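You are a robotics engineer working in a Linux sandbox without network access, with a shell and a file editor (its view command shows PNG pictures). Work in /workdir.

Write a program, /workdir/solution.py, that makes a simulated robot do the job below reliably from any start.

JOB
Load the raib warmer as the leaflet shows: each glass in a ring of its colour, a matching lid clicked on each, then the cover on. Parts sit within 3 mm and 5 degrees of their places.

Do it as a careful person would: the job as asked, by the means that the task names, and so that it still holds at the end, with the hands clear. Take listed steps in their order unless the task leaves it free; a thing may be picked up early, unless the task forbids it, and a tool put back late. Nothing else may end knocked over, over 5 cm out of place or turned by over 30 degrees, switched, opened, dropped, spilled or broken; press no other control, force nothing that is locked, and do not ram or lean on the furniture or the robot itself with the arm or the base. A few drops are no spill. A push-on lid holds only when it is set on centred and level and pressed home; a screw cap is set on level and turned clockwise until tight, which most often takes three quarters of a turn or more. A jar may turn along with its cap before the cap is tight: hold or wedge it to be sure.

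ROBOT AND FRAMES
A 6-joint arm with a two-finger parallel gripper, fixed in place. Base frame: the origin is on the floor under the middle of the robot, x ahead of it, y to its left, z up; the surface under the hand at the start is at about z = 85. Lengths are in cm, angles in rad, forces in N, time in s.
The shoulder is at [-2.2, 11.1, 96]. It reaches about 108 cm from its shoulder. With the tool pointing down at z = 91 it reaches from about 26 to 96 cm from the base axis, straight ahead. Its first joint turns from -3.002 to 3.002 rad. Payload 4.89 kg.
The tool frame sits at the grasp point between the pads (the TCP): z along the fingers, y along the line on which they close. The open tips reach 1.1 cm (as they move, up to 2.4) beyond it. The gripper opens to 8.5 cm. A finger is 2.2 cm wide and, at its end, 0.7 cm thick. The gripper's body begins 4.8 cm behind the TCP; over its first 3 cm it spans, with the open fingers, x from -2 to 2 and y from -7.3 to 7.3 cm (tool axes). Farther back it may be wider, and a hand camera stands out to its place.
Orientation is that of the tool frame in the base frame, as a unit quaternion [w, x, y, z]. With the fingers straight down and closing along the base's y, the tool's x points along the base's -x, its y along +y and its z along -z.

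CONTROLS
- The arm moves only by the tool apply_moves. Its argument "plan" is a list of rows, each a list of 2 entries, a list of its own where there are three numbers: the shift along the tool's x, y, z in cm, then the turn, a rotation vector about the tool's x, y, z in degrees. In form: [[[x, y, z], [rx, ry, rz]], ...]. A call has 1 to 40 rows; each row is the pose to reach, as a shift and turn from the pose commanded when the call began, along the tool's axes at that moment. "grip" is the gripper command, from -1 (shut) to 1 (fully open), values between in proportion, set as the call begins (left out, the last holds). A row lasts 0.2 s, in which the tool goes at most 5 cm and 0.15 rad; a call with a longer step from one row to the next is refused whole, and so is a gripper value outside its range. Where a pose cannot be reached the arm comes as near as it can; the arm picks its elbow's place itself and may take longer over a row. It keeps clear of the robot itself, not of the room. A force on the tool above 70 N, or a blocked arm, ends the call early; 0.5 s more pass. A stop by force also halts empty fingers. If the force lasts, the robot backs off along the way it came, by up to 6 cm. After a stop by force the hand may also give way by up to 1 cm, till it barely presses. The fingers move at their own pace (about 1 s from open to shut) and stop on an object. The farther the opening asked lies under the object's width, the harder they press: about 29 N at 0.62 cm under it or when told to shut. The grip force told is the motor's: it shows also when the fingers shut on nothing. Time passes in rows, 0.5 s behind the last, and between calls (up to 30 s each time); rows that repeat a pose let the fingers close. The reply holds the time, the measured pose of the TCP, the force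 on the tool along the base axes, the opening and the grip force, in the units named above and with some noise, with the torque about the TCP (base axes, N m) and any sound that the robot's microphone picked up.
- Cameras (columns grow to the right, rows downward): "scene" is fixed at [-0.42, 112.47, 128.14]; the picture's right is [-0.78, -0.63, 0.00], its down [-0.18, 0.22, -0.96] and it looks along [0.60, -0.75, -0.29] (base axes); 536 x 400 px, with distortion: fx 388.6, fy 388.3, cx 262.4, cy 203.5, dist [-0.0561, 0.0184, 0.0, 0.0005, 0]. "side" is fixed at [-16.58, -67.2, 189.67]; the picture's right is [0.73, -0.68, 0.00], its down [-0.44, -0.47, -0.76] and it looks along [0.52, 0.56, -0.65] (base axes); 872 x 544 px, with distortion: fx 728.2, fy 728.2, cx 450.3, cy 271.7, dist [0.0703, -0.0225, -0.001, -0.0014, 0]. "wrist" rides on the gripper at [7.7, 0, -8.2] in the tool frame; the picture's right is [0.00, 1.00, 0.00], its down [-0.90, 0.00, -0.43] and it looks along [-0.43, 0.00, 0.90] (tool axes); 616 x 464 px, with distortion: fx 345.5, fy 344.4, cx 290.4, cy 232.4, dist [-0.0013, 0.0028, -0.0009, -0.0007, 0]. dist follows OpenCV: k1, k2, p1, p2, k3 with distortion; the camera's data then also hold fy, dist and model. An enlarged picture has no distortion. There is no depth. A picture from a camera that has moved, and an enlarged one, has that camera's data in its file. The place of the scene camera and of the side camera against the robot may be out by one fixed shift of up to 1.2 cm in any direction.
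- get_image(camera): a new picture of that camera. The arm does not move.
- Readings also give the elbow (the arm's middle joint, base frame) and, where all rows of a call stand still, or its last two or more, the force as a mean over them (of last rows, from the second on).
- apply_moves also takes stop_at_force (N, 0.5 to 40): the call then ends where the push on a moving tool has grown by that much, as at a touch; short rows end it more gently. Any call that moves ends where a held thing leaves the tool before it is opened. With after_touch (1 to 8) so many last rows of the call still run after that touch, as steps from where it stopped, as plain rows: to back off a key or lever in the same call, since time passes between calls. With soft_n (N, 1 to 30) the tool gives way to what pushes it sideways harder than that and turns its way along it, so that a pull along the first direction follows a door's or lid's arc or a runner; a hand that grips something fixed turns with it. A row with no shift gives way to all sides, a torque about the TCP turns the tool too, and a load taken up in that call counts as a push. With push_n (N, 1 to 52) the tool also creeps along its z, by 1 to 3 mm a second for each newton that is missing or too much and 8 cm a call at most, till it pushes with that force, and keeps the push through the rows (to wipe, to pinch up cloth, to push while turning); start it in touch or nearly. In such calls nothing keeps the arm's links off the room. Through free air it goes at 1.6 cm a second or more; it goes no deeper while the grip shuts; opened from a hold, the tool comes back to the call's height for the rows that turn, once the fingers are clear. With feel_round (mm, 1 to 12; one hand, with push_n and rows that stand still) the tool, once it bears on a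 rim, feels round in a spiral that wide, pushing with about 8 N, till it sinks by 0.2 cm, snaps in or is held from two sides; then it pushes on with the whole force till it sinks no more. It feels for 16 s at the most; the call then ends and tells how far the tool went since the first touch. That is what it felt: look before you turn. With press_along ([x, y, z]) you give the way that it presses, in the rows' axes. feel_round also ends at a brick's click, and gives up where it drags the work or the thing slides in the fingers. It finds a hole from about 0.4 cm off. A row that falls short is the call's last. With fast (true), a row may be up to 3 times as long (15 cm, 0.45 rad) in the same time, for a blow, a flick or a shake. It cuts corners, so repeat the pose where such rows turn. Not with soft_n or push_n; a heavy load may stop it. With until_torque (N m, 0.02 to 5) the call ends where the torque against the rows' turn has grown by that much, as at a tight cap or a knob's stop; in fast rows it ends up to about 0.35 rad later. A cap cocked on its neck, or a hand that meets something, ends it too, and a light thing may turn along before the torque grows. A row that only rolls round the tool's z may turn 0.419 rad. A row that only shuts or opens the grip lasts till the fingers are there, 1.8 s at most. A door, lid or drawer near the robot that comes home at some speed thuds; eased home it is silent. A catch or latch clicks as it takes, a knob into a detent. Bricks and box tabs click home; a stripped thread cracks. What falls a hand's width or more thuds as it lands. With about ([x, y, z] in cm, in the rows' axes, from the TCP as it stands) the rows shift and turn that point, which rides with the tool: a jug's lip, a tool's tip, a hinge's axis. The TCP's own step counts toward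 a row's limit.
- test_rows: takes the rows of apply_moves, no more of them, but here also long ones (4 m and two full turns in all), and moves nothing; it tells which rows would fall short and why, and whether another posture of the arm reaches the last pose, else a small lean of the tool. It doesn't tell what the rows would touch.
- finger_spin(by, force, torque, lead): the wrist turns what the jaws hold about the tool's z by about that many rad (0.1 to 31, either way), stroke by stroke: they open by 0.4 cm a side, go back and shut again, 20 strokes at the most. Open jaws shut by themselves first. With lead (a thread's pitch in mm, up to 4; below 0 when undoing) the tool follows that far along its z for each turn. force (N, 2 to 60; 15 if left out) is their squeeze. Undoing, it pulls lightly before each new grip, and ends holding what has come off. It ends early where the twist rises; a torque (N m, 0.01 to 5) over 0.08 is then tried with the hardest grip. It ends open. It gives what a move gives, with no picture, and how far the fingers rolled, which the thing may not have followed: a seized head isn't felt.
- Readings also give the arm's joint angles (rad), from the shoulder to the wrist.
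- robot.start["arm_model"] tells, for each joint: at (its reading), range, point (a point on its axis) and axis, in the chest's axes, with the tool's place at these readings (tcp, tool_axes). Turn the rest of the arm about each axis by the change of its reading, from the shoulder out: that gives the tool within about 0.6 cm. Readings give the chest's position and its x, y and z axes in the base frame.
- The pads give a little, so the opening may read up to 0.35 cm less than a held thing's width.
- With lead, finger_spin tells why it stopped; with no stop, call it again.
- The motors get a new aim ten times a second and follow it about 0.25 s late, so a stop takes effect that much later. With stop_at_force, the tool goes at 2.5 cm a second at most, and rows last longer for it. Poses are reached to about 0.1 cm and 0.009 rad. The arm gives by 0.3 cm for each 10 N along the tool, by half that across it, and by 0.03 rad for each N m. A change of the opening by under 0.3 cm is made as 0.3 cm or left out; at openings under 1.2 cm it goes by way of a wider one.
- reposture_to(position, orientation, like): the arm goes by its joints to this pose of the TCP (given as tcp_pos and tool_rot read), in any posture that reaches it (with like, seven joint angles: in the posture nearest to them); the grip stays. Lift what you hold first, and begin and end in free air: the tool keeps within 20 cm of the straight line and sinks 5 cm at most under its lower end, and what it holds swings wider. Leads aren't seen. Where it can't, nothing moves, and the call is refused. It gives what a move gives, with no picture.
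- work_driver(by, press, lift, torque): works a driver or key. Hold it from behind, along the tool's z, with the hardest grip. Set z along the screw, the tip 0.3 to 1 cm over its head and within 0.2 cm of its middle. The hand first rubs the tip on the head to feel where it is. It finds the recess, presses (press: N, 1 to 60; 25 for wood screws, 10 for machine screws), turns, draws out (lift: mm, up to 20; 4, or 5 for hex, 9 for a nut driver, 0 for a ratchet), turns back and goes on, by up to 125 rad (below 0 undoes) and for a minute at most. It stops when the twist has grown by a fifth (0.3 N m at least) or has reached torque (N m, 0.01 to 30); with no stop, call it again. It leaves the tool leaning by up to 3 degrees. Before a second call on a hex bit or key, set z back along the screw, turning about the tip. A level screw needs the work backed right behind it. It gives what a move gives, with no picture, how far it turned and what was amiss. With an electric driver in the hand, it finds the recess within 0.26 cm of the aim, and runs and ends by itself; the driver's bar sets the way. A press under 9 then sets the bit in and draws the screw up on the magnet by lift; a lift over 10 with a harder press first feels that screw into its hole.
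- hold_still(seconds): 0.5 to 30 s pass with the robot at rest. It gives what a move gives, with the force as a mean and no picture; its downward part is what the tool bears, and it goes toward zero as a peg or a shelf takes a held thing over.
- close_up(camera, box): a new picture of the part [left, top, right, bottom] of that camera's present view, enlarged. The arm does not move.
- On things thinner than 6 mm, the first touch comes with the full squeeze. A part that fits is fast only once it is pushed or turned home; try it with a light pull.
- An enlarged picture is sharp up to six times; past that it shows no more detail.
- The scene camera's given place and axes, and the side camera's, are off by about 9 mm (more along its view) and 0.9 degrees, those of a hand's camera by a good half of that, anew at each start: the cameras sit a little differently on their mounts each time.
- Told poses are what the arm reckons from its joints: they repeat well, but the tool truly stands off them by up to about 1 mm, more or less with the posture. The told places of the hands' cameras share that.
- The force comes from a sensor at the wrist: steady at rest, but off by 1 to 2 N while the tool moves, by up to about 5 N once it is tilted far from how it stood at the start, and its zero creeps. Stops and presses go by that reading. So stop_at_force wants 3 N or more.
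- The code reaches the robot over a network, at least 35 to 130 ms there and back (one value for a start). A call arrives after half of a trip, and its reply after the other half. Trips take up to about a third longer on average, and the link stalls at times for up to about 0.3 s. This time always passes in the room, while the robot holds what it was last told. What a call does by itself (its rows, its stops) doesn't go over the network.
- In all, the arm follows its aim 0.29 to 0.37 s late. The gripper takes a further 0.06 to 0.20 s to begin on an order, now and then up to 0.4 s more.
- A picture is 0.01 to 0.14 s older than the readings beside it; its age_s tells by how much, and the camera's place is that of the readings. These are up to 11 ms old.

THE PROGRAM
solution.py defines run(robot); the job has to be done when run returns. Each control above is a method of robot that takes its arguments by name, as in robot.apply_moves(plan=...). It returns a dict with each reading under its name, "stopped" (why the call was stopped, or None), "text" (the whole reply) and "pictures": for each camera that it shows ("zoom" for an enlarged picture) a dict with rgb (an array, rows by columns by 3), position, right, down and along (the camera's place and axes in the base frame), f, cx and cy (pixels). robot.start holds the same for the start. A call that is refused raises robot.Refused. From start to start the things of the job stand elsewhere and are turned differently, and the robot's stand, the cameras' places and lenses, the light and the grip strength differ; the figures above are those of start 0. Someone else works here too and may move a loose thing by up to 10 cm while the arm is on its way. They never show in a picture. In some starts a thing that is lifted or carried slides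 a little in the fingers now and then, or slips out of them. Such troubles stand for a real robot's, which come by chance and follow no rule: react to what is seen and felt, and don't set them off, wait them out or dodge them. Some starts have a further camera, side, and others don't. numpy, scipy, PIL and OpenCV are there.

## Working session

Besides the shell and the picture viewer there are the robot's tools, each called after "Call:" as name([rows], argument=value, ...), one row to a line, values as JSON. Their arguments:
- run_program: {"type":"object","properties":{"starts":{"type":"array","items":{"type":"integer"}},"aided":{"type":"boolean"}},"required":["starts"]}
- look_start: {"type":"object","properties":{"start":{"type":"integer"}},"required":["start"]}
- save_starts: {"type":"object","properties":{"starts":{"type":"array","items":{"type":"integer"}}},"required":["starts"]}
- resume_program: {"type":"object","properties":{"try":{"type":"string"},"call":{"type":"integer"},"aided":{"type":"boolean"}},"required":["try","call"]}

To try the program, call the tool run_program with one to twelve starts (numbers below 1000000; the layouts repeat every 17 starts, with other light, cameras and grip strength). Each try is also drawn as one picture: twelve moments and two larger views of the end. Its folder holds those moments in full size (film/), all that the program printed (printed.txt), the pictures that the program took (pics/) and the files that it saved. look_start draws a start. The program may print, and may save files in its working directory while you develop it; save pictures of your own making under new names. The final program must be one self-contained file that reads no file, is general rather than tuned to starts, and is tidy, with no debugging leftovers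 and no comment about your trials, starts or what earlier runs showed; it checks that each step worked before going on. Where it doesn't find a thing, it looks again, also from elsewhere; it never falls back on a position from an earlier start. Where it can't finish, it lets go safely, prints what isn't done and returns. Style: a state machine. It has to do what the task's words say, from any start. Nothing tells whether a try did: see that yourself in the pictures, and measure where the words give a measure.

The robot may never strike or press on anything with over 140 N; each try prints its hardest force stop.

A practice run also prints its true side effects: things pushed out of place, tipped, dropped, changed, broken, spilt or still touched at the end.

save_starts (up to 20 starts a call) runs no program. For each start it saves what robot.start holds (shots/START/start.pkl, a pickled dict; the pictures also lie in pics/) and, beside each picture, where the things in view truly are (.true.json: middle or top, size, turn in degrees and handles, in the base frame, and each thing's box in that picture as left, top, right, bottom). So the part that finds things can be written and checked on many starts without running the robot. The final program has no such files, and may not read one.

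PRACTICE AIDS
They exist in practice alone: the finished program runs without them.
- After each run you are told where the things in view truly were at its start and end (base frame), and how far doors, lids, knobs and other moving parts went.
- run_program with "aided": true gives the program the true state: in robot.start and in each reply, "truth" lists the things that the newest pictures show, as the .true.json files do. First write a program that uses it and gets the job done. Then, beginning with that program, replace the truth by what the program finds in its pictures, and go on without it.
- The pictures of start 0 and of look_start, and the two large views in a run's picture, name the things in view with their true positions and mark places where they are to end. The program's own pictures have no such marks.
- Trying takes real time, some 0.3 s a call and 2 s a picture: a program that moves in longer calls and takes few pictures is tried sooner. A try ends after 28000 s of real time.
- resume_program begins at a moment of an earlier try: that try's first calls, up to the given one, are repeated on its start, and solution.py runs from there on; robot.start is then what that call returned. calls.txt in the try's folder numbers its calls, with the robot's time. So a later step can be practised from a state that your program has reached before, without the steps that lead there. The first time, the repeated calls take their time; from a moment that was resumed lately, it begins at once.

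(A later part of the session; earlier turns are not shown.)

View /workdir/pics/a.png

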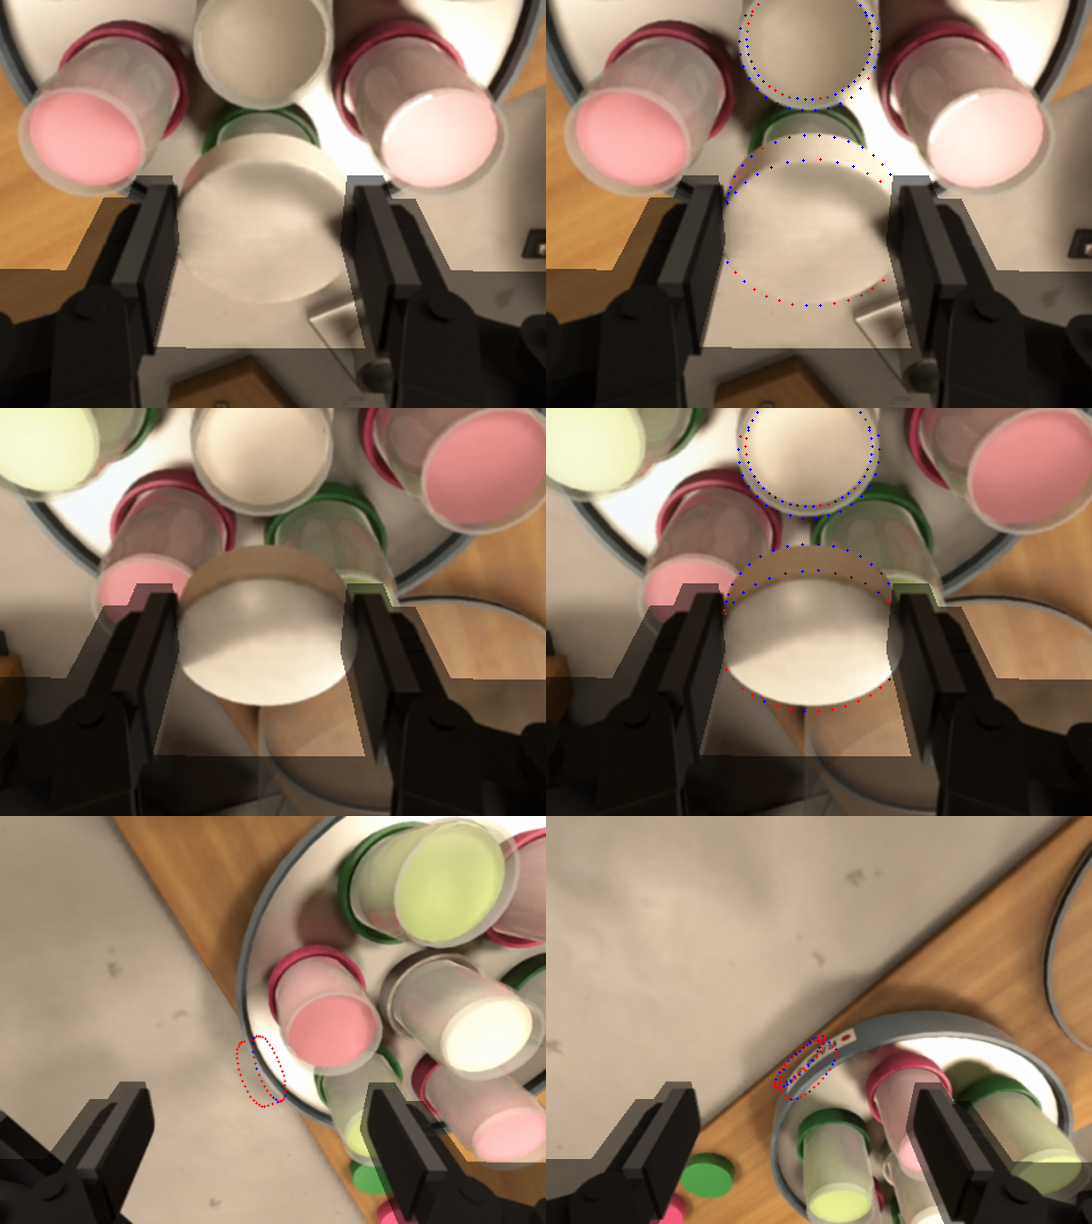

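```bash
cd /workdir && wc -l src/*.py && cat src/a_geometry.py src/b_hand.py
```

```text
  132 src/a_geometry.py
   32 src/b_hand.py
  311 src/c_vision.py
  312 src/d_find.py
  133 src/e_arm.py
  115 src/f_plan.py
  577 src/g_job.py
 1612 total
"""Loads the raib warmer: the glasses into their rings, a lid clicked on each, then the cover.

Everything is found with the hand's camera, whose mount is first calibrated on the warmer's
rings. A state machine then fetches, sets and checks one part after another in the leaflet's
order. Lengths are in cm, angles in rad, forces in N.
"""
import copy
import re
from collections import Counter
from contextlib import suppress
from dataclasses import dataclass, field, replace

import cv2
import numpy as np
from scipy.ndimage import maximum_filter1d
from scipy.spatial.transform import Rotation

# The parts. Heights are counted from a part's foot.
SIZE = {'glass': (2.3, 6.2), 'lid': (2.5, 1.3), 'cover': (10.95, 10.1), 'warmer': (11.6, 4.6), 'lids': (9.4, 9.9)}
KNOB_RADIUS, DOME_HEIGHT = 1.7, 7.6
WARMER_FLOOR, WARMER_RIM = 3.2, 4.0
RING_PITCH, RING_RADIUS, RING_TOP = 6.92, 2.77, 4.5
LID_SEAT, HOLLOW_RADIUS = 5.4, 2.07
BOARD_THICKNESS = 1.2
ROUGH_COUNTER = 85.0

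UP = np.array([0.0, 0.0, 1.0])
DOWN = np.diag([-1.0, 1.0, -1.0])


# ---------------------------------------------------------------- geometry

def unit(v):
    return v / max(np.linalg.norm(v), 1e-9)


def turn(vector):
    """The rotation matrix of a rotation vector."""
    return cv2.Rodrigues(np.asarray(vector, float))[0]


def heading(angle):
    return np.array([np.cos(angle), np.sin(angle), 0.0])


def bearing(v):
    return float(np.arctan2(v[1], v[0]))


def angle_between(a, b):
    return float(np.arccos(np.clip(unit(a) @ unit(b), -1, 1)))


def flat_distance(a, b):
    return float(np.hypot(a[0] - b[0], a[1] - b[1]))


def at_height(point, z):
    return np.array([point[0], point[1], z])


def frame_along(axis):
    """A right-handed frame whose third column is the axis."""
    x = unit(np.cross([0.0, 1.0, 0.0] if abs(axis[1]) < 0.9 else [1.0, 0.0, 0.0], axis))
    return np.column_stack([x, np.cross(axis, x), axis])


@dataclass
class Pose:
    position: np.ndarray
    axes: np.ndarray

    def apply(self, points):
        return points @ self.axes.T + self.position

    def local(self, points):
        return (points - self.position) @ self.axes

    def __matmul__(self, other):
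        return Pose(self.apply(other.position), self.axes @ other.axes)

    def inverse(self):
        return Pose(-self.position @ self.axes, self.axes.T)

    def shifted(self, by):
        return Pose(self.position + by, self.axes)

    @property
    def axis(self):
        return self.axes[:, 2]


def name_of(kind, colour):
    return f'{colour} {kind}' if kind in ('glass', 'lid') else kind


@dataclass(eq=False)
class Thing:
    """A part. Its pose has the origin in the middle of its foot and z toward its top."""
    kind: str
    pose: Pose
    colour: str = ''
    views: list = field(default_factory=list)
    support: float = 0.0

    @property
    def name(self):
        return name_of(self.kind, self.colour)

    @property
    def middle(self):
        return self.pose.apply(UP * SIZE[self.kind][1] / 2)

    @property
    def top(self):
        return self.pose.apply(UP * SIZE[self.kind][1])

    @property
    def tilt(self):
        return angle_between(self.pose.axis, UP)

    @property
    def lying(self):
        return 1.0 < self.tilt < 2.2

    @property
    def lowest(self):
        radius, height = SIZE[self.kind]
        return self.middle[2] - radius * np.sin(self.tilt) - height / 2 * abs(np.cos(self.tilt))

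    def turned_over(self):
        return replace(self, pose=Pose(self.top, self.pose.axes * [1, -1, -1]))


# ---------------------------------------------------------------- the hand's shape

FULL_GAP = 8.5
CAMERA = np.array([7.7, 0.0, -8.2])


def tip_reach(gap):
    """How far the fingertips reach beyond the TCP at this opening."""
    return float(np.interp(gap, [2.5, 4.71, 5.53, 6.84, 8.5], [2.38, 2.13, 2.0, 1.67, 1.07]))


def hand_boxes(gap):
    """Boxes in the tool frame that enclose the hand: the fingers' come first, the camera's last."""
    tip, inner = tip_reach(gap), gap / 2
    finger = [((-1.1, 1.1), (inner, inner + 0.8), (tip - 1.0, tip)),
              ((-1.1, 1.1), (inner, inner + 1.4), (tip - 3.8, tip - 1.0)),
              ((-1.5, 1.5), (inner, inner + 3.2), (tip - 5.8, tip - 3.8))]
    mirrored = [(x, (-y[1], -y[0]), z) for x, y, z in finger]
    width = max(inner + 3.2, 6.9)
    return finger + mirrored + [((-2.0, 2.0), (-width, width), (-9.8, tip - 5.8)),
                                ((-3.9, 3.9), (-4.3, 4.3), (-16.0, -6.6)),
                                ((-5.6, -3.9), (-1.8, 1.8), (-12.0, -7.6)),
                                ((3.9, 9.6), (-2.4, 2.4), (-12.5, -7.2))]


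def box_points(box, spacing):
    """Points on the surface of a box."""
    lines = [np.linspace(low, high, max(2, int(np.ceil((high - low) / spacing)) + 1)) for low, high in box]
    grid = np.stack(np.meshgrid(*lines), -1).reshape(-1, 3)
    return grid[np.any((grid == grid.min(0)) | (grid == grid.max(0)), axis=1)]
```

```bash
cd /workdir && cat src/c_vision.py
```

```text
# ---------------------------------------------------------------- pictures

def sample(image, pixels, outside=np.nan):
    pixels = pixels.astype(np.float32)
    return cv2.remap(image, pixels[..., 0], pixels[..., 1], cv2.INTER_LINEAR,
                     borderMode=cv2.BORDER_CONSTANT, borderValue=(outside,) * 4)


def told_pose(picture):
    u, _, vt = np.linalg.svd(np.array([picture['right'], picture['down'], picture['along']], float).T)
    return Pose(np.array(picture['position'], float), u @ vt)


class View:
    """A picture of the hand's camera with what the hand hides set to NaN."""

    def __init__(self, picture, mount, tool, gap):
        self.told = told_pose(picture)
        self.focal = np.array([picture['f'], picture.get('fy', picture['f'])], float)
        self.centre = np.array([picture['cx'], picture['cy']], float)
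        self.distortion = np.array(picture.get('dist', np.zeros(5)), float)
        self.whole = cv2.GaussianBlur(np.asarray(picture['rgb'], np.float32), (0, 0), 0.7) + 8
        self.tool, self.gap = tool, gap
        self.set_mount(mount)

    def set_mount(self, mount):
        """Corrects the told place of the camera by a shift and a turn in its own axes."""
        self.camera = self.told @ Pose(mount[:3], turn(mount[3:]))
        self.image = self.whole.copy()
        for box in hand_boxes(self.gap)[:7]:
            self.hide(self.tool.apply(box_points(box, 99)))

    def without(self, things):
        """This view with the things hidden too."""
        view = copy.copy(self)
        view.image = self.image.copy()
        for thing in things:
            view.hide(rim_points(thing))
        return view

    def hide(self, points):
        hull = cv2.convexHull(np.int32(self.project(points)))
        mask = np.zeros(self.image.shape[:2], np.uint8)
        cv2.fillConvexPoly(mask, hull, 1)
        self.image[cv2.dilate(mask, np.ones((5, 5), np.uint8)) > 0] = np.nan

    def project(self, points):
        q = self.camera.local(points)
        depth = np.maximum(q[..., 2], 0.5)
        x, y = q[..., 0] / depth, q[..., 1] / depth
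        k1, k2, p1, p2, k3 = self.distortion
        r2 = np.minimum(x * x + y * y, 3)
        k = 1 + r2 * (k1 + r2 * (k2 + r2 * k3))
        return np.stack([x * k + 2 * p1 * x * y + p2 * (r2 + 2 * x * x),
                         y * k + p1 * (r2 + 2 * y * y) + 2 * p2 * x * y], -1) * self.focal + self.centre

    def colours_at(self, points):
        """Log RGB at the given places."""
        return np.log(sample(self.image, self.project(np.atleast_2d(points))[None])[0])

    def shows(self, point):
        return bool(np.isfinite(self.colours_at(point)).all())

    def carried_to(self, point, z):
        """Where the line of sight through a point meets the level z."""
        sight = point - self.camera.position
        return self.camera.position + sight * (z - self.camera.position[2]) / sight[2]

    def from_above(self, z, cell, reach=45.0):
        """The picture laid out on the level z: its log RGB, and the place of each of them."""
        middle = self.carried_to(self.camera.apply(np.array([0.0, -0.15, 1.0])), z)
        steps = np.arange(-reach, reach, cell)
        x, y = np.meshgrid(middle[0] + steps, middle[1] + steps)
        places = np.dstack([x, y, np.full_like(x, z)])
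        return np.log(sample(self.image, self.project(places))), places


# ---------------------------------------------------------------- outlines

def arc(eye, radius, height, side='all', step=0.4, slack=0.0):
    """Outline rows of a circle: all of it, or its side near to or far from the eye."""
    count = int(2 * np.pi * radius / step)
    angles = (np.arange(count) + 0.5) * 2 * np.pi / count - np.pi
    near = np.cos(angles) * np.hypot(eye[0], eye[1]) > radius
    angles = bearing(eye) + {'all': angles, 'near': angles[near], 'far': angles[~near]}[side]
    cos, sin, zero = np.cos(angles), np.sin(angles), np.zeros(len(angles))
    return np.column_stack([radius * cos, radius * sin, height + zero, -sin, cos, zero, zero, slack + zero])


def flanks(eye, radius, low, high, step=0.4, slack=0.0):
    """Outline rows of the two straight sides of a cylinder's silhouette."""
    distance = np.hypot(eye[0], eye[1])
    return np.array([[*at_height(radius * heading(bearing(eye) + side * np.arccos(radius / distance)), z), 0, 0, side, 0, slack]
                     for side in (-1, 1) for z in np.arange(low + step / 2, high, step) if distance > radius]).reshape(-1, 8)


def drum(eye, radius, low, high):
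    """The edges of a solid cylinder that the eye sees."""
    return [arc(eye, radius, high, 'all' if eye[2] > high else 'near'),
            arc(eye, radius, low, 'all' if eye[2] < low else 'near'), flanks(eye, radius, low, high)]


def ring_centre(index):
    """The foot of a ring in the warmer's frame: 0 to 5 go round from a green one, 6 is the middle."""
    return (RING_PITCH if index < 6 else 0.0) * heading(index * np.pi / 3) + UP * WARMER_FLOOR


def ring_colour(index):
    return 'white' if index == 6 else ('green', 'pink')[index % 2]


def moved(rows, by, sense=0):
    return rows + [*by, 0, 0, 0, sense, 0]


def glass_edges(eye, upright):
    """The edges of a glass: its clear wall and lip, and the filling behind them."""
    slant = angle_between(eye - UP * 6.2, UP)
    if upright and slant < 1.35 and np.linalg.norm(eye) < 18:
        return [arc(eye, 1.92, 6.2, 'near', 0.25), arc(eye, 1.92, 5.7, 'far', 0.25), arc(eye, 2.08, 6.2),
                flanks(eye, 2.21, 0.3, 5.0, slack=0.1), arc(eye, 2.1, 0.3, 'near', 0.2, 0.02),
                arc(eye, 2.28, 0.03, 'near', 0.2, 0.02)]
    if upright and slant < 0.9:
        mouth = np.interp(eye[2], [16, 30], [1.92, 2.03])  # from afar, the lip's two edges blur into one
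        return [arc(eye, mouth, 6.2, 'near', 0.25), arc(eye, 1.92, 5.7, 'far', 0.25), arc(eye, 2.08, 6.2, 'far'),
                arc(eye, 2.25, 0.0, 'near'), flanks(eye, 2.28, 0.0, 5.0)]
    foot, mouth = ('all' if in_sight else 'near' for in_sight in (eye[2] < 0, eye[2] > 6.2))
    return [flanks(eye, 2.21, 0.3, 5.0, slack=0.1), flanks(eye, 2.0, 5.4, 5.9, 0.17, 0.1), arc(eye, 2.2, 0.15, foot, slack=0.14),
            arc(eye, 1.92, 5.72, mouth, slack=0.04), arc(eye, 2.04, 6.2, mouth, slack=0.06)]


def outline(view, kind, pose):
    """The edges of a part that the view has, in the part's frame, as rows of point, tangent, sense and slack.

    The sense is +1 or -1 where the inside is known to be redder or greener than the outside, else 0.
    The slack is how far off the point the edge may show.
    """
    eye = pose.local(view.camera.position)
    if kind == 'warmer':
        edges = [arc(eye, 11.55, WARMER_RIM, step=0.8)]
        for index in range(6):
            centre = at_height(ring_centre(index), 0)
            edges += [moved(arc(eye - centre, RING_RADIUS, height, side), centre, index % 2 * 2 - 1)
                      for height, side in ((RING_TOP, 'far'), (WARMER_FLOOR, 'near'))]
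    elif kind == 'glass':
        edges = glass_edges(eye, pose.axis[2] > 0.5)
    elif kind == 'lid':
        edges = drum(eye, 2.48, 0.0, 1.27) + [arc(eye, HOLLOW_RADIUS, 0.0)] * bool(eye[2] < 0)
    elif kind == 'lids':
        edges = [moved(arc(eye - centre, 2.48, LID_SEAT + 1.27), centre) for centre in map(ring_centre, range(7))]
    elif kind == 'hollow':
        edges = [arc(eye, HOLLOW_RADIUS, 0.0 if eye[2] < 0 else 1.27)]
    else:
        edges = [arc(eye, 1.63, 10.03, step=0.15), arc(eye, 10.95, 0.0, 'near', 0.8),
                 arc(eye, 10.95, 0.65, 'far', 0.8), arc(eye, 10.6, 0.65, 'near', 0.8), arc(eye, 10.6, 0.0, 'far', 0.8)]
    return np.vstack(edges)


def shrunk(values, by):
    return np.sign(values) * np.maximum(np.abs(values) - by, 0)


def pictured(view, pose, rows):
    """The points of an outline, their pixels, and the ways along and across the outline in the picture."""
    points = pose.apply(rows[:, :3])
    pixels = view.project(points)
    along = view.project(pose.apply(rows[:, :3] + 0.01 * rows[:, 3:6])) - pixels
    along /= np.linalg.norm(along, axis=1, keepdims=True) + 1e-9
    return points, pixels, along, np.column_stack([-along[:, 1], along[:, 0]])


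def scan(view, things, reach):
    """The things, each shifted sideways to where its outline meets the most edges, the best first."""
    smooth = cv2.GaussianBlur(np.log(view.image), (0, 0), 1.2)
    down, right = np.gradient(smooth, axis=(0, 1))
    slopes = np.dstack([(a * b).sum(2) for a, b in ((right, right), (right, down), (down, down))])
    steps = np.arange(-reach, reach + 0.01, 0.35)
    shifts = np.array([[x, y, 0.0] for x in steps for y in steps if np.hypot(x, y) < reach])
    rated = []
    for thing in things:
        points, _, _, across = pictured(view, thing.pose, outline(view, thing.kind, thing.pose))
        weights = np.column_stack([across[:, 0] ** 2, 2 * across.prod(1), across[:, 1] ** 2])
        strength = np.sqrt(np.abs((sample(slopes, view.project(points + shifts[:, None])) * weights).sum(2)))
        merits = np.nan_to_num(strength / (strength + 0.03), nan=0.3).mean(1)
        rated.append((merits.max(), replace(thing, pose=thing.pose.shifted(shifts[merits.argmax()]))))
    return [thing for _, thing in sorted(rated, key=lambda pair: -pair[0])]


def match_edges(view, kind, pose, reach):
    """Looks across the part's outline for edges in the picture, about reach cm to either side.

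    Gives, for each point of the outline in view, the point, the shift of it that moves its image
    across the outline by one pixel (as a gradient), the pixels to the edge and the edge's strength.
    """
    rows = outline(view, kind, pose)
    points, pixels, along, across = pictured(view, pose, rows)
    q = view.camera.local(points)
    scale = view.focal[0] / np.maximum(q[:, 2], 1.0)
    spread, slack = max(reach * np.median(scale), 1.0), rows[:, 7] * scale
    width = np.ceil(2 * spread + np.median(slack))
    steps = np.arange(-width - 1.5, width + 1.6, 0.5)
    line = pixels[:, None] + steps[None, :, None] * across[:, None]
    profile = sum(sample(view.image, line + side * along[:, None]) for side in (-1.2, 0.0, 1.2)) / 3
    brightness = np.nan_to_num(profile, nan=100.0).mean((1, 2), keepdims=True)
    drop = (profile[:, :-4] - profile[:, 4:]) / brightness
    strength = np.where(rows[:, 6:7] == 0, np.linalg.norm(drop, axis=2), rows[:, 6:7] * (drop[..., 0] - drop[..., 1]))
    seen = np.isfinite(strength[:, strength.shape[1] // 2])
    strength = np.maximum(np.nan_to_num(strength, nan=9.0), 0)
    before, here, after = strength[:, :-2], strength[:, 1:-1], strength[:, 2:]
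    offsets = steps[3:-3]
    peak = (here >= before) & (here > after) & (here < 9.0)
    merit = peak * here / (here + 0.2) * np.exp(-0.5 * (shrunk(offsets, slack[:, None]) / spread) ** 2)
    best = (np.arange(len(rows)), merit.argmax(1))
    bend = np.minimum(before[best] - 2 * here[best] + after[best], -1e-6)
    offset = shrunk(offsets[best[1]] + 0.25 * np.clip((before[best] - after[best]) / bend, -1, 1), slack)
    depth_term = -(across * q[:, :2]).sum(1) / np.maximum(q[:, 2], 1.0)
    gradient = scale[:, None] * np.column_stack([across, depth_term]) @ view.camera.axes.T
    return points[seen], gradient[seen], offset[seen], (here[best] * peak[best])[seen]


def edge_support(view, kind, pose):
    """The share of the outline that lies on edges of the picture; NaN if too little is in view."""
    _, gradient, offset, strength = match_edges(view, kind, pose, 0.05)
    if len(offset) < (0.15 if kind in ('warmer', 'lids') else 0.4) * len(outline(view, kind, pose)):
        return np.nan
    tolerance = np.maximum(1.0, 0.07 * np.linalg.norm(gradient, axis=1))
    return float(np.mean((np.abs(offset) < tolerance) * np.clip((strength - 0.03) / 0.05, 0, 1)))


def freedoms(shifts=(), turns=()):
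    """The ways in which a fit may move a part, each as long as it is likely to go."""
    return np.array([[*shift, 0, 0, 0] for shift in shifts] + [[0, 0, 0, *way] for way in turns], float)


def edge_equations(view, kind, pose, reach):
    """Weighted linear equations for the shift and the turn that bring the outline onto the edges."""
    points, gradient, offset, strength = match_edges(view, kind, pose, reach)
    spread = np.maximum(0.6 * reach * np.linalg.norm(gradient, axis=1), 0.6)
    weight = np.sqrt(np.clip((strength - 0.02) / 0.1, 0, 1) / (1 + (offset / spread) ** 2)) / (3 * spread)
    return points, gradient * weight[:, None], offset * weight


def fit(thing, views, ways, reaches=(0.5, 0.4, 0.3, 0.2, 0.12, 0.08, 0.05, 0.05)):
    """The thing, moved in the given ways so that its outline lies on the edges in the views."""
    start, pivot = thing.pose, thing.middle
    amounts, pose = np.zeros(len(ways)), thing.pose
    for reach in reaches:
        rows, targets = [np.eye(len(ways))], [-amounts]
        for view in views:
            points, gradient, offset = edge_equations(view, thing.kind, pose, reach)
            arm = points - pivot - (amounts @ ways)[:3]
            rows.append(np.hstack([gradient, np.cross(arm, gradient)]) @ ways.T)
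            targets.append(offset)
        amounts = amounts + np.linalg.lstsq(np.vstack(rows), np.concatenate(targets), rcond=None)[0]
        motion = amounts @ ways
        spin = turn(motion[3:])
        pose = Pose(pivot + motion[:3] + spin @ (start.position - pivot), spin @ start.axes)
    return replace(thing, pose=pose)


# ---------------------------------------------------------------- the warmer

def spot_warmer(view, counter):
    """The warmer by the pattern of its green and pink rings, or None."""
    cell = 0.3
    colours, places = view.from_above(counter + BOARD_THICKNESS + RING_TOP, cell)
    red, green, blue = np.nan_to_num(colours).transpose(2, 0, 1)
    tints = [np.clip((np.minimum(green - red, green - blue) - 0.05) / 0.2, 0, 1),
             np.clip(np.minimum(red - green - 0.3, 4 * (blue - green + 0.05)) / 0.3, 0, 1)]
    radius = np.hypot(*np.meshgrid(np.arange(-12, 13) * cell, np.arange(-12, 13) * cell))
    wall, hole = np.abs(radius - 2.55) < 0.4, radius < 1.0
    rings = [np.clip(cv2.filter2D(tint, -1, wall / wall.sum() - 0.7 * hole / hole.sum()), 0, 0.5) for tint in tints]
    best, found = 1.6, None
    for yaw in np.radians(np.arange(0, 120, 3)):
        shifts = [np.round(-RING_PITCH * heading(yaw + index * np.pi / 3) / cell).astype(int) for index in range(6)]
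        votes = sum(np.roll(rings[index % 2], (dy, dx), (0, 1)) for index, (dx, dy, _) in enumerate(shifts))
        if votes.max() > best:
            best = votes.max()
            found = Thing('warmer', Pose(places.reshape(-1, 3)[votes.argmax()] - UP * RING_TOP, turn(UP * yaw)))
    return found


def calibrate(views, sightings):
    """The camera's mount and the warmer that explain the rings in all views at once."""
    mount, pose = np.zeros(6), sightings[0].pose
    spread = np.array([1.0] * 3 + [0.02] * 3 + [99.0, 99.0, 0.5, 9.0])
    tops = np.array([at_height(ring_centre(index), RING_TOP) for index in range(6)])
    spotted = [view.project(seen.pose.apply(tops)) for view, seen in zip(views, sightings)]
    level = pose.position[2]
    for reach in (None, None, None, 0.4, 0.3, 0.2, 0.15, 0.1, 0.08, 0.05, 0.05, 0.05):
        rows, targets = [np.diag(1 / spread)], [-np.r_[mount, 0, 0, pose.position[2] - level, 0] / spread]
        for view, pixels in zip(views, spotted):
            if reach is None:
                points = pose.apply(tops)
                miss = min((np.roll(pixels, by, 0) - view.project(points) for by in (0, 2, 4)), key=np.linalg.norm)
                slopes = np.stack([view.project(points + 0.01 * way) - view.project(points) for way in np.eye(3)], -1)
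                points, gradient, offset = points.repeat(2, 0), slopes.reshape(-1, 3) / 0.03, miss.ravel() / 3
            else:
                points, gradient, offset = edge_equations(view, 'warmer', pose, reach)
            rows.append(np.hstack([-gradient @ view.told.axes,
                                   -np.cross(points - view.camera.position, gradient) @ view.told.axes,
                                   gradient, np.cross(points - pose.position, gradient)[:, 2:]]))
            targets.append(offset)
        step = np.linalg.lstsq(np.vstack(rows), np.concatenate(targets), rcond=None)[0]
        mount, pose = mount + step[:6], Pose(pose.position + step[6:9], turn(UP * step[9]) @ pose.axes)
        for view in views:
            view.set_mount(mount)
    support = np.nanmean([edge_support(view, 'warmer', pose) for view in views])
    return mount, Thing('warmer', pose, support=support)
```

```bash
cd /workdir && cat src/d_find.py
```

```text
# ---------------------------------------------------------------- the counter and the board

PAINT_LEEWAY = 0.08


def tints(colours):
    """Log RGB as redness, blueness and brightness."""
    red, green, blue = np.moveaxis(colours, -1, 0)
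    return red - green, blue - green, green


def counter_colour(views):
    """The log RGB of the grey counter, against which all colours are told."""
    colours = np.log(np.vstack([view.image[::4, ::4].reshape(-1, 3) for view in views]))
    red, blue, bright = tints(colours)
    return np.median(colours[(np.abs(red - 0.1) < 0.14) & (np.abs(blue + 0.13) < 0.13) & (bright > 4.6)], axis=0)


def best_run(values):
    """The sum, first index and end of the stretch of the values with the greatest sum."""
    sums = np.r_[0, np.cumsum(values - 0.01)]
    gains = sums - np.minimum.accumulate(sums)
    end = int(gains.argmax())
    return gains[end], int(sums[:end + 1].argmin()), end


class Ground:
    """A map of where the pictures showed bare counter, the wooden board, or something else."""
    CELL = 0.5

    def __init__(self, warmer, white):
        self.white, self.leeway = white, PAINT_LEEWAY
        self.counter = warmer.pose.position[2] - BOARD_THICKNESS
        self.centre = at_height(warmer.pose.position, self.counter)
        steps = np.arange(-75, 75, self.CELL)
        x, y = np.meshgrid(steps, steps)
        self.places = np.dstack([x, y, 0 * x]) + self.centre
        self.seen, self.wood, self.bare = (np.zeros(x.shape) for _ in range(3))
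        self.board, self.board_half = None, None

    def add(self, view):
        sight = self.places - view.camera.position
        steep = np.hypot(sight[..., 0], sight[..., 1]) < -1.2 * sight[..., 2]
        red, blue, bright = tints(np.log(sample(view.image, view.project(self.places))) - self.white)
        self.seen += steep & np.isfinite(red)
        self.bare += steep & (np.hypot(red, blue) < 0.09) & (np.abs(bright + 0.15) < 0.45)
        red, blue, bright = tints(np.log(sample(view.image, view.project(self.places + UP * BOARD_THICKNESS))) - self.white)
        self.wood += steep & (np.abs(red - 0.24) < 0.13) & (np.abs(blue + 0.35) < 0.15) & (bright > -1.1)

    def fit_board(self):
        """Fits the rectangle of the board; its x axis runs along it, its y axis away from the robot."""
        offsets = self.places - self.centre
        under_warmer = np.hypot(offsets[..., 0], offsets[..., 1]) < SIZE['warmer'][0] + 1
        used = (self.wood + self.bare > 0) & ~under_warmer
        points, votes = offsets[used], np.where(self.wood[used] >= self.bare[used], 1.0, -0.5)

        def stretch(direction, chosen):
            bins = np.round((points[chosen] @ direction + 110) / 0.25).astype(int)
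            total, first, end = best_run(np.bincount(bins, votes[chosen], 880))
            return total, (first - 0.5) * 0.25 - 110, (end - 0.5) * 0.25 - 110

        def strip(yaw):
            across = heading(yaw + np.pi / 2)
            return stretch(across, np.abs(points @ across) < 24)

        yaw = max(np.radians(np.arange(0, 180, 3)), key=lambda angle: strip(angle)[0])
        yaw = max(yaw + np.radians(np.arange(-3, 3, 0.2)), key=lambda angle: strip(angle)[0])
        yaw += np.pi * (heading(yaw + np.pi / 2) @ self.centre < 0)
        _, right, left = strip(yaw)
        sideways = points @ heading(yaw + np.pi / 2)
        _, back, front = stretch(heading(yaw), (sideways > right) & (sideways < left))
        self.board = Pose(self.centre, turn(UP * yaw)) @ Pose(np.array([back + front, right + left, 0]) / 2, np.eye(3))
        self.board_half = np.array([front - back, left - right]) / 2

    def off_board(self, points):
        """How far points lie outside the board's rectangle; below zero on it."""
        return (np.abs(self.board.local(points)[..., :2]) - self.board_half).max(-1)

    def near_edge(self, point, within):
        return abs(self.off_board(point)) < within

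    def behind(self, points):
        """How far points reach into the room behind the board, where tall things stand."""
        points = self.board.local(points)
        return (points[..., 1] - self.board_half[1] - np.interp(points[..., 2], [20, 32], [0, 11])).max()

    def surveyed(self, points):
        """Which points lie over the board or over the strip of counter in front of it."""
        along, across, _ = self.board.local(points).T
        return (np.abs(along) < self.board_half[0]) & (across < self.board_half[1]) & (across > -self.board_half[1] - 22)

    def level(self, point):
        return self.counter + (BOARD_THICKNESS if self.off_board(point) < 0 else 0.0)


# ---------------------------------------------------------------- finding the parts

# Log RGB against the counter: of a part's top, and of a filling behind its glass wall.
PAINT = {('glass', 'white'): (0.42, 0.42, 0.40), ('glass', 'pink'): (0.43, 0.12, 0.23),
         ('glass', 'green'): (0.18, 0.31, -0.02), ('wall', 'white'): (0.3, 0.3, 0.29),
         ('wall', 'pink'): (0.27, 0.06, 0.14), ('wall', 'green'): (0.1, 0.22, 0.03),
         ('lid', 'white'): (0.40, 0.41, 0.43), ('lid', 'pink'): (0.33, -0.5, -0.1),
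         ('lid', 'green'): (-0.7, -0.05, -0.56), ('cover', ''): (-0.45, -0.3, -0.18)}
SIDEWAYS = np.eye(3)[:2]
# Shares of an outline that lie on edges, from which on a part counts as seen, as likely and as sure.
SEEN, LIKELY, SURE = 0.5, 0.6, 0.7


def face(thing):
    """Which face of the part shows its colour from above, and points on it."""
    if thing.kind == 'glass' and thing.lying:
        return 'wall', thing.pose.apply(np.outer(np.linspace(1.5, 4.5, 9), UP)) + UP * 1.5
    radius, height = {'glass': (1.0, 5.7), 'lid': (1.5, 1.3), 'cover': (0.9, 10.1)}[thing.kind]
    return thing.kind, thing.pose.apply(np.array([at_height(radius * heading(angle), height) for angle in np.arange(9) * 0.7]))


def paint_misfits(colour, white, brightest=0.75):
    """How unlike each paint a colour is, allowing for shade, sheen and an overexposed picture."""
    gain, sheen = (v.reshape(-1, 1) for v in np.meshgrid(np.arange(-0.9, brightest, 0.05), np.arange(0, 0.5, 0.06)))
    misfits = {}
    for key, paint in PAINT.items():
        shown = np.minimum(white + gain + np.log((1 - sheen) * np.exp(paint) + sheen * 1.3), np.log(263))
        misfits[key] = np.min(np.linalg.norm(shown - colour, axis=1) + 0.06 * np.abs(gain[:, 0]) + 0.08 * sheen[:, 0])
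    return misfits


def paint_of(thing, views, white):
    """The colour's name that suits the thing best in these views, and its misfit.

    A leaning lid may face the light and look white from some side, so white has to show in more of its views.
    """
    shown, points = face(thing)
    brightest, bias = (0.75, 0.2) if shown == 'lid' and abs(np.sin(thing.tilt)) > 0.14 else (0.35, 0.0)
    colours = [view.colours_at(points) for view in views]
    misfits = [paint_misfits(np.nanmedian(c, axis=0), white, brightest) for c in colours if np.isfinite(c[:, 0]).sum() > 3]
    if not misfits:
        return '', np.inf
    overall = {colour: np.quantile([m[kind, colour] for m in misfits], 0.5 + (bias if colour == 'white' else -bias))
               for kind, colour in PAINT if kind == shown}
    return min(overall.items(), key=lambda item: item[1])


def blobs(view, ground):
    """Places, on a level just over the counter, of even patches that stand out all round."""
    cell = 0.25
    colours, places = view.from_above(ground.counter + 4, cell, 36)
    red, blue, bright = tints(colours)
    image = np.dstack([red, blue, 0.6 * bright])
    hidden = np.isnan(red)
    filled = np.nan_to_num(image)
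    disc = cv2.getStructuringElement(cv2.MORPH_ELLIPSE, (9, 9)).astype(np.float32)
    smooth = cv2.GaussianBlur(filled, (0, 0), 0.8)
    mean = cv2.filter2D(smooth, -1, disc / disc.sum())
    unevenness = np.sqrt(np.abs(cv2.filter2D(smooth ** 2, -1, disc / disc.sum()) - mean ** 2).sum(2))
    smooth[hidden] = np.nan
    shifts = [np.round(3.2 * heading(angle) / cell).astype(int) for angle in np.arange(12) * np.pi / 6]
    contrasts = np.sort([np.linalg.norm(np.roll(smooth, shift[:2], (0, 1)) - mean, axis=2) for shift in shifts], axis=0)
    score = np.nan_to_num(contrasts[2] + 0 * contrasts[6]) / (unevenness + 0.04)
    score[cv2.dilate(np.uint8(hidden), np.uint8(disc)) > 0] = 0
    peaks = (score > 1.0) & (score == cv2.dilate(score, np.ones((13, 13), np.uint8)))
    return list(zip(score[peaks], places[peaks], cv2.medianBlur(np.nan_to_num(colours), 5)[peaks]))


def ways_of(thing):
    """How a fit may move a part that rests somewhere."""
    shifts = [*SIDEWAYS * 3.0, UP * 0.7]
    if thing.kind == 'lid':
        return freedoms(shifts, thing.pose.axes.T[:2] * 0.3)
    if thing.lying:
        return freedoms(shifts, [UP * 0.5, unit(np.cross(UP, thing.pose.axis)) * 0.05])
    return freedoms(shifts, SIDEWAYS * 0.02)


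def mean_support(views, kind, pose):
    supports = np.array([edge_support(view, kind, pose) for view in views])
    return float(np.nanmean(supports)) if np.isfinite(supports).any() else 0.0


def best_fit(thing, views, ways, tries, enough=0.85):
    """The fit that begins at the thing, or a clearly better one that begins shifted and turned by one of the tries."""
    fits = []
    for motion in [np.zeros(6), *tries, *-tries]:
        spin = turn(motion[3:])
        start = Pose(thing.middle + motion[:3] + spin @ (thing.pose.position - thing.middle), spin @ thing.pose.axes)
        fitted = fit(replace(thing, pose=start), views, ways, (0.3, 0.2, 0.15, 0.1, 0.07, 0.05, 0.05))
        fits.append(replace(fitted, support=mean_support(views, thing.kind, fitted.pose)))
        if fits[-1].support > enough:
            break
    return max(fits, key=lambda fitted: fitted.support + (1 - enough) / 3 * (fitted is fits[0]))


def right_way_round(thing, views):
    """The thing; a lid is turned over if the views show its hollow on the other side."""
    votes = [(edge_support(view, 'hollow', thing.pose) - 0.42) * np.sign(thing.pose.local(view.camera.position)[2])
             for view in views if thing.kind == 'lid']
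    return thing.turned_over() if np.nansum(votes) > 0 else thing


def refine(thing, views, ground):
    """The part's pose from these views; a part that stands flat on the ground is put exactly so."""
    if thing.kind == 'lid':
        tries = freedoms([thing.pose.axis * 0.4], thing.pose.axes.T[:2] * 0.3)
    elif thing.lying:
        tries = freedoms([thing.pose.axis * 0.5, UP * 0.4], [UP * 0.15])
    else:
        tries = freedoms(SIDEWAYS * 0.25)
    thing = best_fit(thing, views, ways_of(thing), tries)
    flat = replace(thing, pose=Pose(at_height(thing.middle, ground.level(thing.middle)), np.eye(3)))
    if abs(thing.pose.axis[2]) > 0.95 and abs(thing.middle[2] - flat.middle[2]) < 0.5:
        flat = flat.turned_over() if thing.pose.axis[2] < 0 else flat
        flat = best_fit(flat, views, freedoms(SIDEWAYS), freedoms(SIDEWAYS * 0.2))
        if flat.support > thing.support - 0.15:
            return flat
    return thing


def refine_both_ways(thing, views, ground):
    """As refine, for a part whose top may be at the other end."""
    starts = [thing, thing.turned_over()] if thing.lying or thing.kind == 'lid' else [thing]
    fits = [refine(start, views, ground) for start in starts]
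    return right_way_round(max(fits, key=lambda fitted: fitted.support), views)


def middles(view, place, height, ground, perches):
    """Where a point seen at the place may be, this high over a perch (its top and its radius), or else the ground."""
    if not perches:
        return [view.carried_to(place, ground.level(view.carried_to(place, ground.counter + height + 0.6)) + height)]
    perched = [(view.carried_to(place, top[2] + height), top, radius) for top, radius in perches]
    return [point for point, top, radius in perched if flat_distance(point, top) < radius]


def standing_guesses(kind, view, place, ground, perches):
    """Upright parts whose top would show at the place."""
    height = {'glass': 5.9, 'lid': 1.0, 'cover': 10.0}[kind]
    return [Thing(kind, Pose(point - UP * height, np.eye(3))) for point in middles(view, place, height, ground, perches)]


def tipped_guesses(kind, lying, view, place, ground, perches):
    """The parts on their side, or else leaning on something, that suit the edges round the place best."""
    if lying:
        height, axes = SIZE[kind][0], [heading(angle) for angle in np.arange(12) * np.pi / 12]
    else:
        height, axes = 1.0, [unit(UP + 0.45 * heading(angle)) for angle in np.arange(8) * np.pi / 4]
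    guesses = [Thing(kind, Pose(point - SIZE[kind][1] / 2 * axis, frame_along(axis)))
               for point in middles(view, place, height, ground, perches) for axis in axes]
    best = scan(view, guesses, 3.2)[:2] if guesses else []
    return best + [guess.turned_over() for guess in best if kind == 'glass']


def judge(thing, views, ground):
    """The thing with its colour, the views that show it and how well they do."""
    rated = [(edge_support(view, thing.kind, thing.pose), view) for view in views]
    rated = sorted((pair for pair in rated if np.isfinite(pair[0])), key=lambda pair: -pair[0])
    if not rated:
        return replace(thing, views=[], support=0.0)
    showing = [view for support, view in rated if support > 0.7 * rated[0][0]][:4]
    colour, misfit = paint_of(thing, showing, ground.white)
    support = np.mean([support for support, _ in rated[:3]]) - 3 * max(misfit - ground.leeway, 0) - 0.1 * thing.lying
    return replace(thing, colour=colour, views=showing, support=float(support))


def nearest_views(views, point, count=4):
    return sorted((view for view in views if view.shows(point)),
                  key=lambda view: np.linalg.norm(view.camera.position - point))[:count]


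def try_guesses(guesses, view, views, ground):
    """What becomes of the guesses that suit one view best, when they are fitted to the other views too."""
    rough = [judge(fit(guess, [view], ways_of(guess), (0.5, 0.4, 0.25, 0.12)), [view], ground) for guess in guesses]
    found = []
    for guess in sorted(rough, key=lambda thing: -thing.support)[:3]:
        if guess.support > 0.35 and not any(thing.support > SURE for thing in found):
            near = nearest_views(views, guess.middle)
            thing = judge(fit(guess, near, ways_of(guess)), near, ground)
            if thing.support > 0.4:
                found.append(judge(refine(thing, thing.views[:3], ground), near, ground))
    return found


def distinct(things):
    """The things, the best supported first, without those that take the room of a better one."""
    kept = []
    for thing in sorted(things, key=lambda thing: -thing.support):
        if all(np.linalg.norm(thing.top - other.top) > 3.0 and np.linalg.norm(thing.middle - other.middle) > 3.0
               for other in kept):
            kept.append(thing)
    return kept


def find_things(views, ground, names, searched, possible, perches=()):
    """The possible parts that the views show at the searched places; the search ends when all names are found."""
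    found = []
    spots = [(score, place, colour, view) for view in views if names for score, place, colour in blobs(view, ground)]
    for _, place, colour, view in sorted(spots, key=lambda spot: -spot[0]):
        sure = [thing for thing in found if thing.support > SURE]
        missing = Counter(names) - Counter(thing.name for thing in sure)
        if not searched(place) or any(flat_distance(view.carried_to(place, point[2]), point) < 2.4 for thing in sure
                                      for point in (thing.top, thing.middle, thing.pose.position)):
            continue
        faces = {shown for (shown, paint), misfit in paint_misfits(colour, ground.white).items()
                 if misfit < ground.leeway + 0.08 and name_of('glass' if shown == 'wall' else shown, paint) in missing}
        guesses = [guess for kind in SIZE if kind in faces for guess in standing_guesses(kind, view, place, ground, perches)]
        new = try_guesses(filter(possible, guesses), view, views, ground)
        for shown, kind, lying in (('wall', 'glass', True), ('lid', 'lid', False), ('lid', 'lid', True)):
            if shown in faces and (lying or ground.near_edge(place, 7)) and not any(thing.support > SURE for thing in new):
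                guesses = tipped_guesses(kind, lying, view, place, ground, perches)
                new += try_guesses(filter(possible, guesses), view, views, ground)
        found = distinct(found + [thing for thing in new
                                  if thing.support > SEEN and searched(thing.middle) and possible(thing)])
    return found
```

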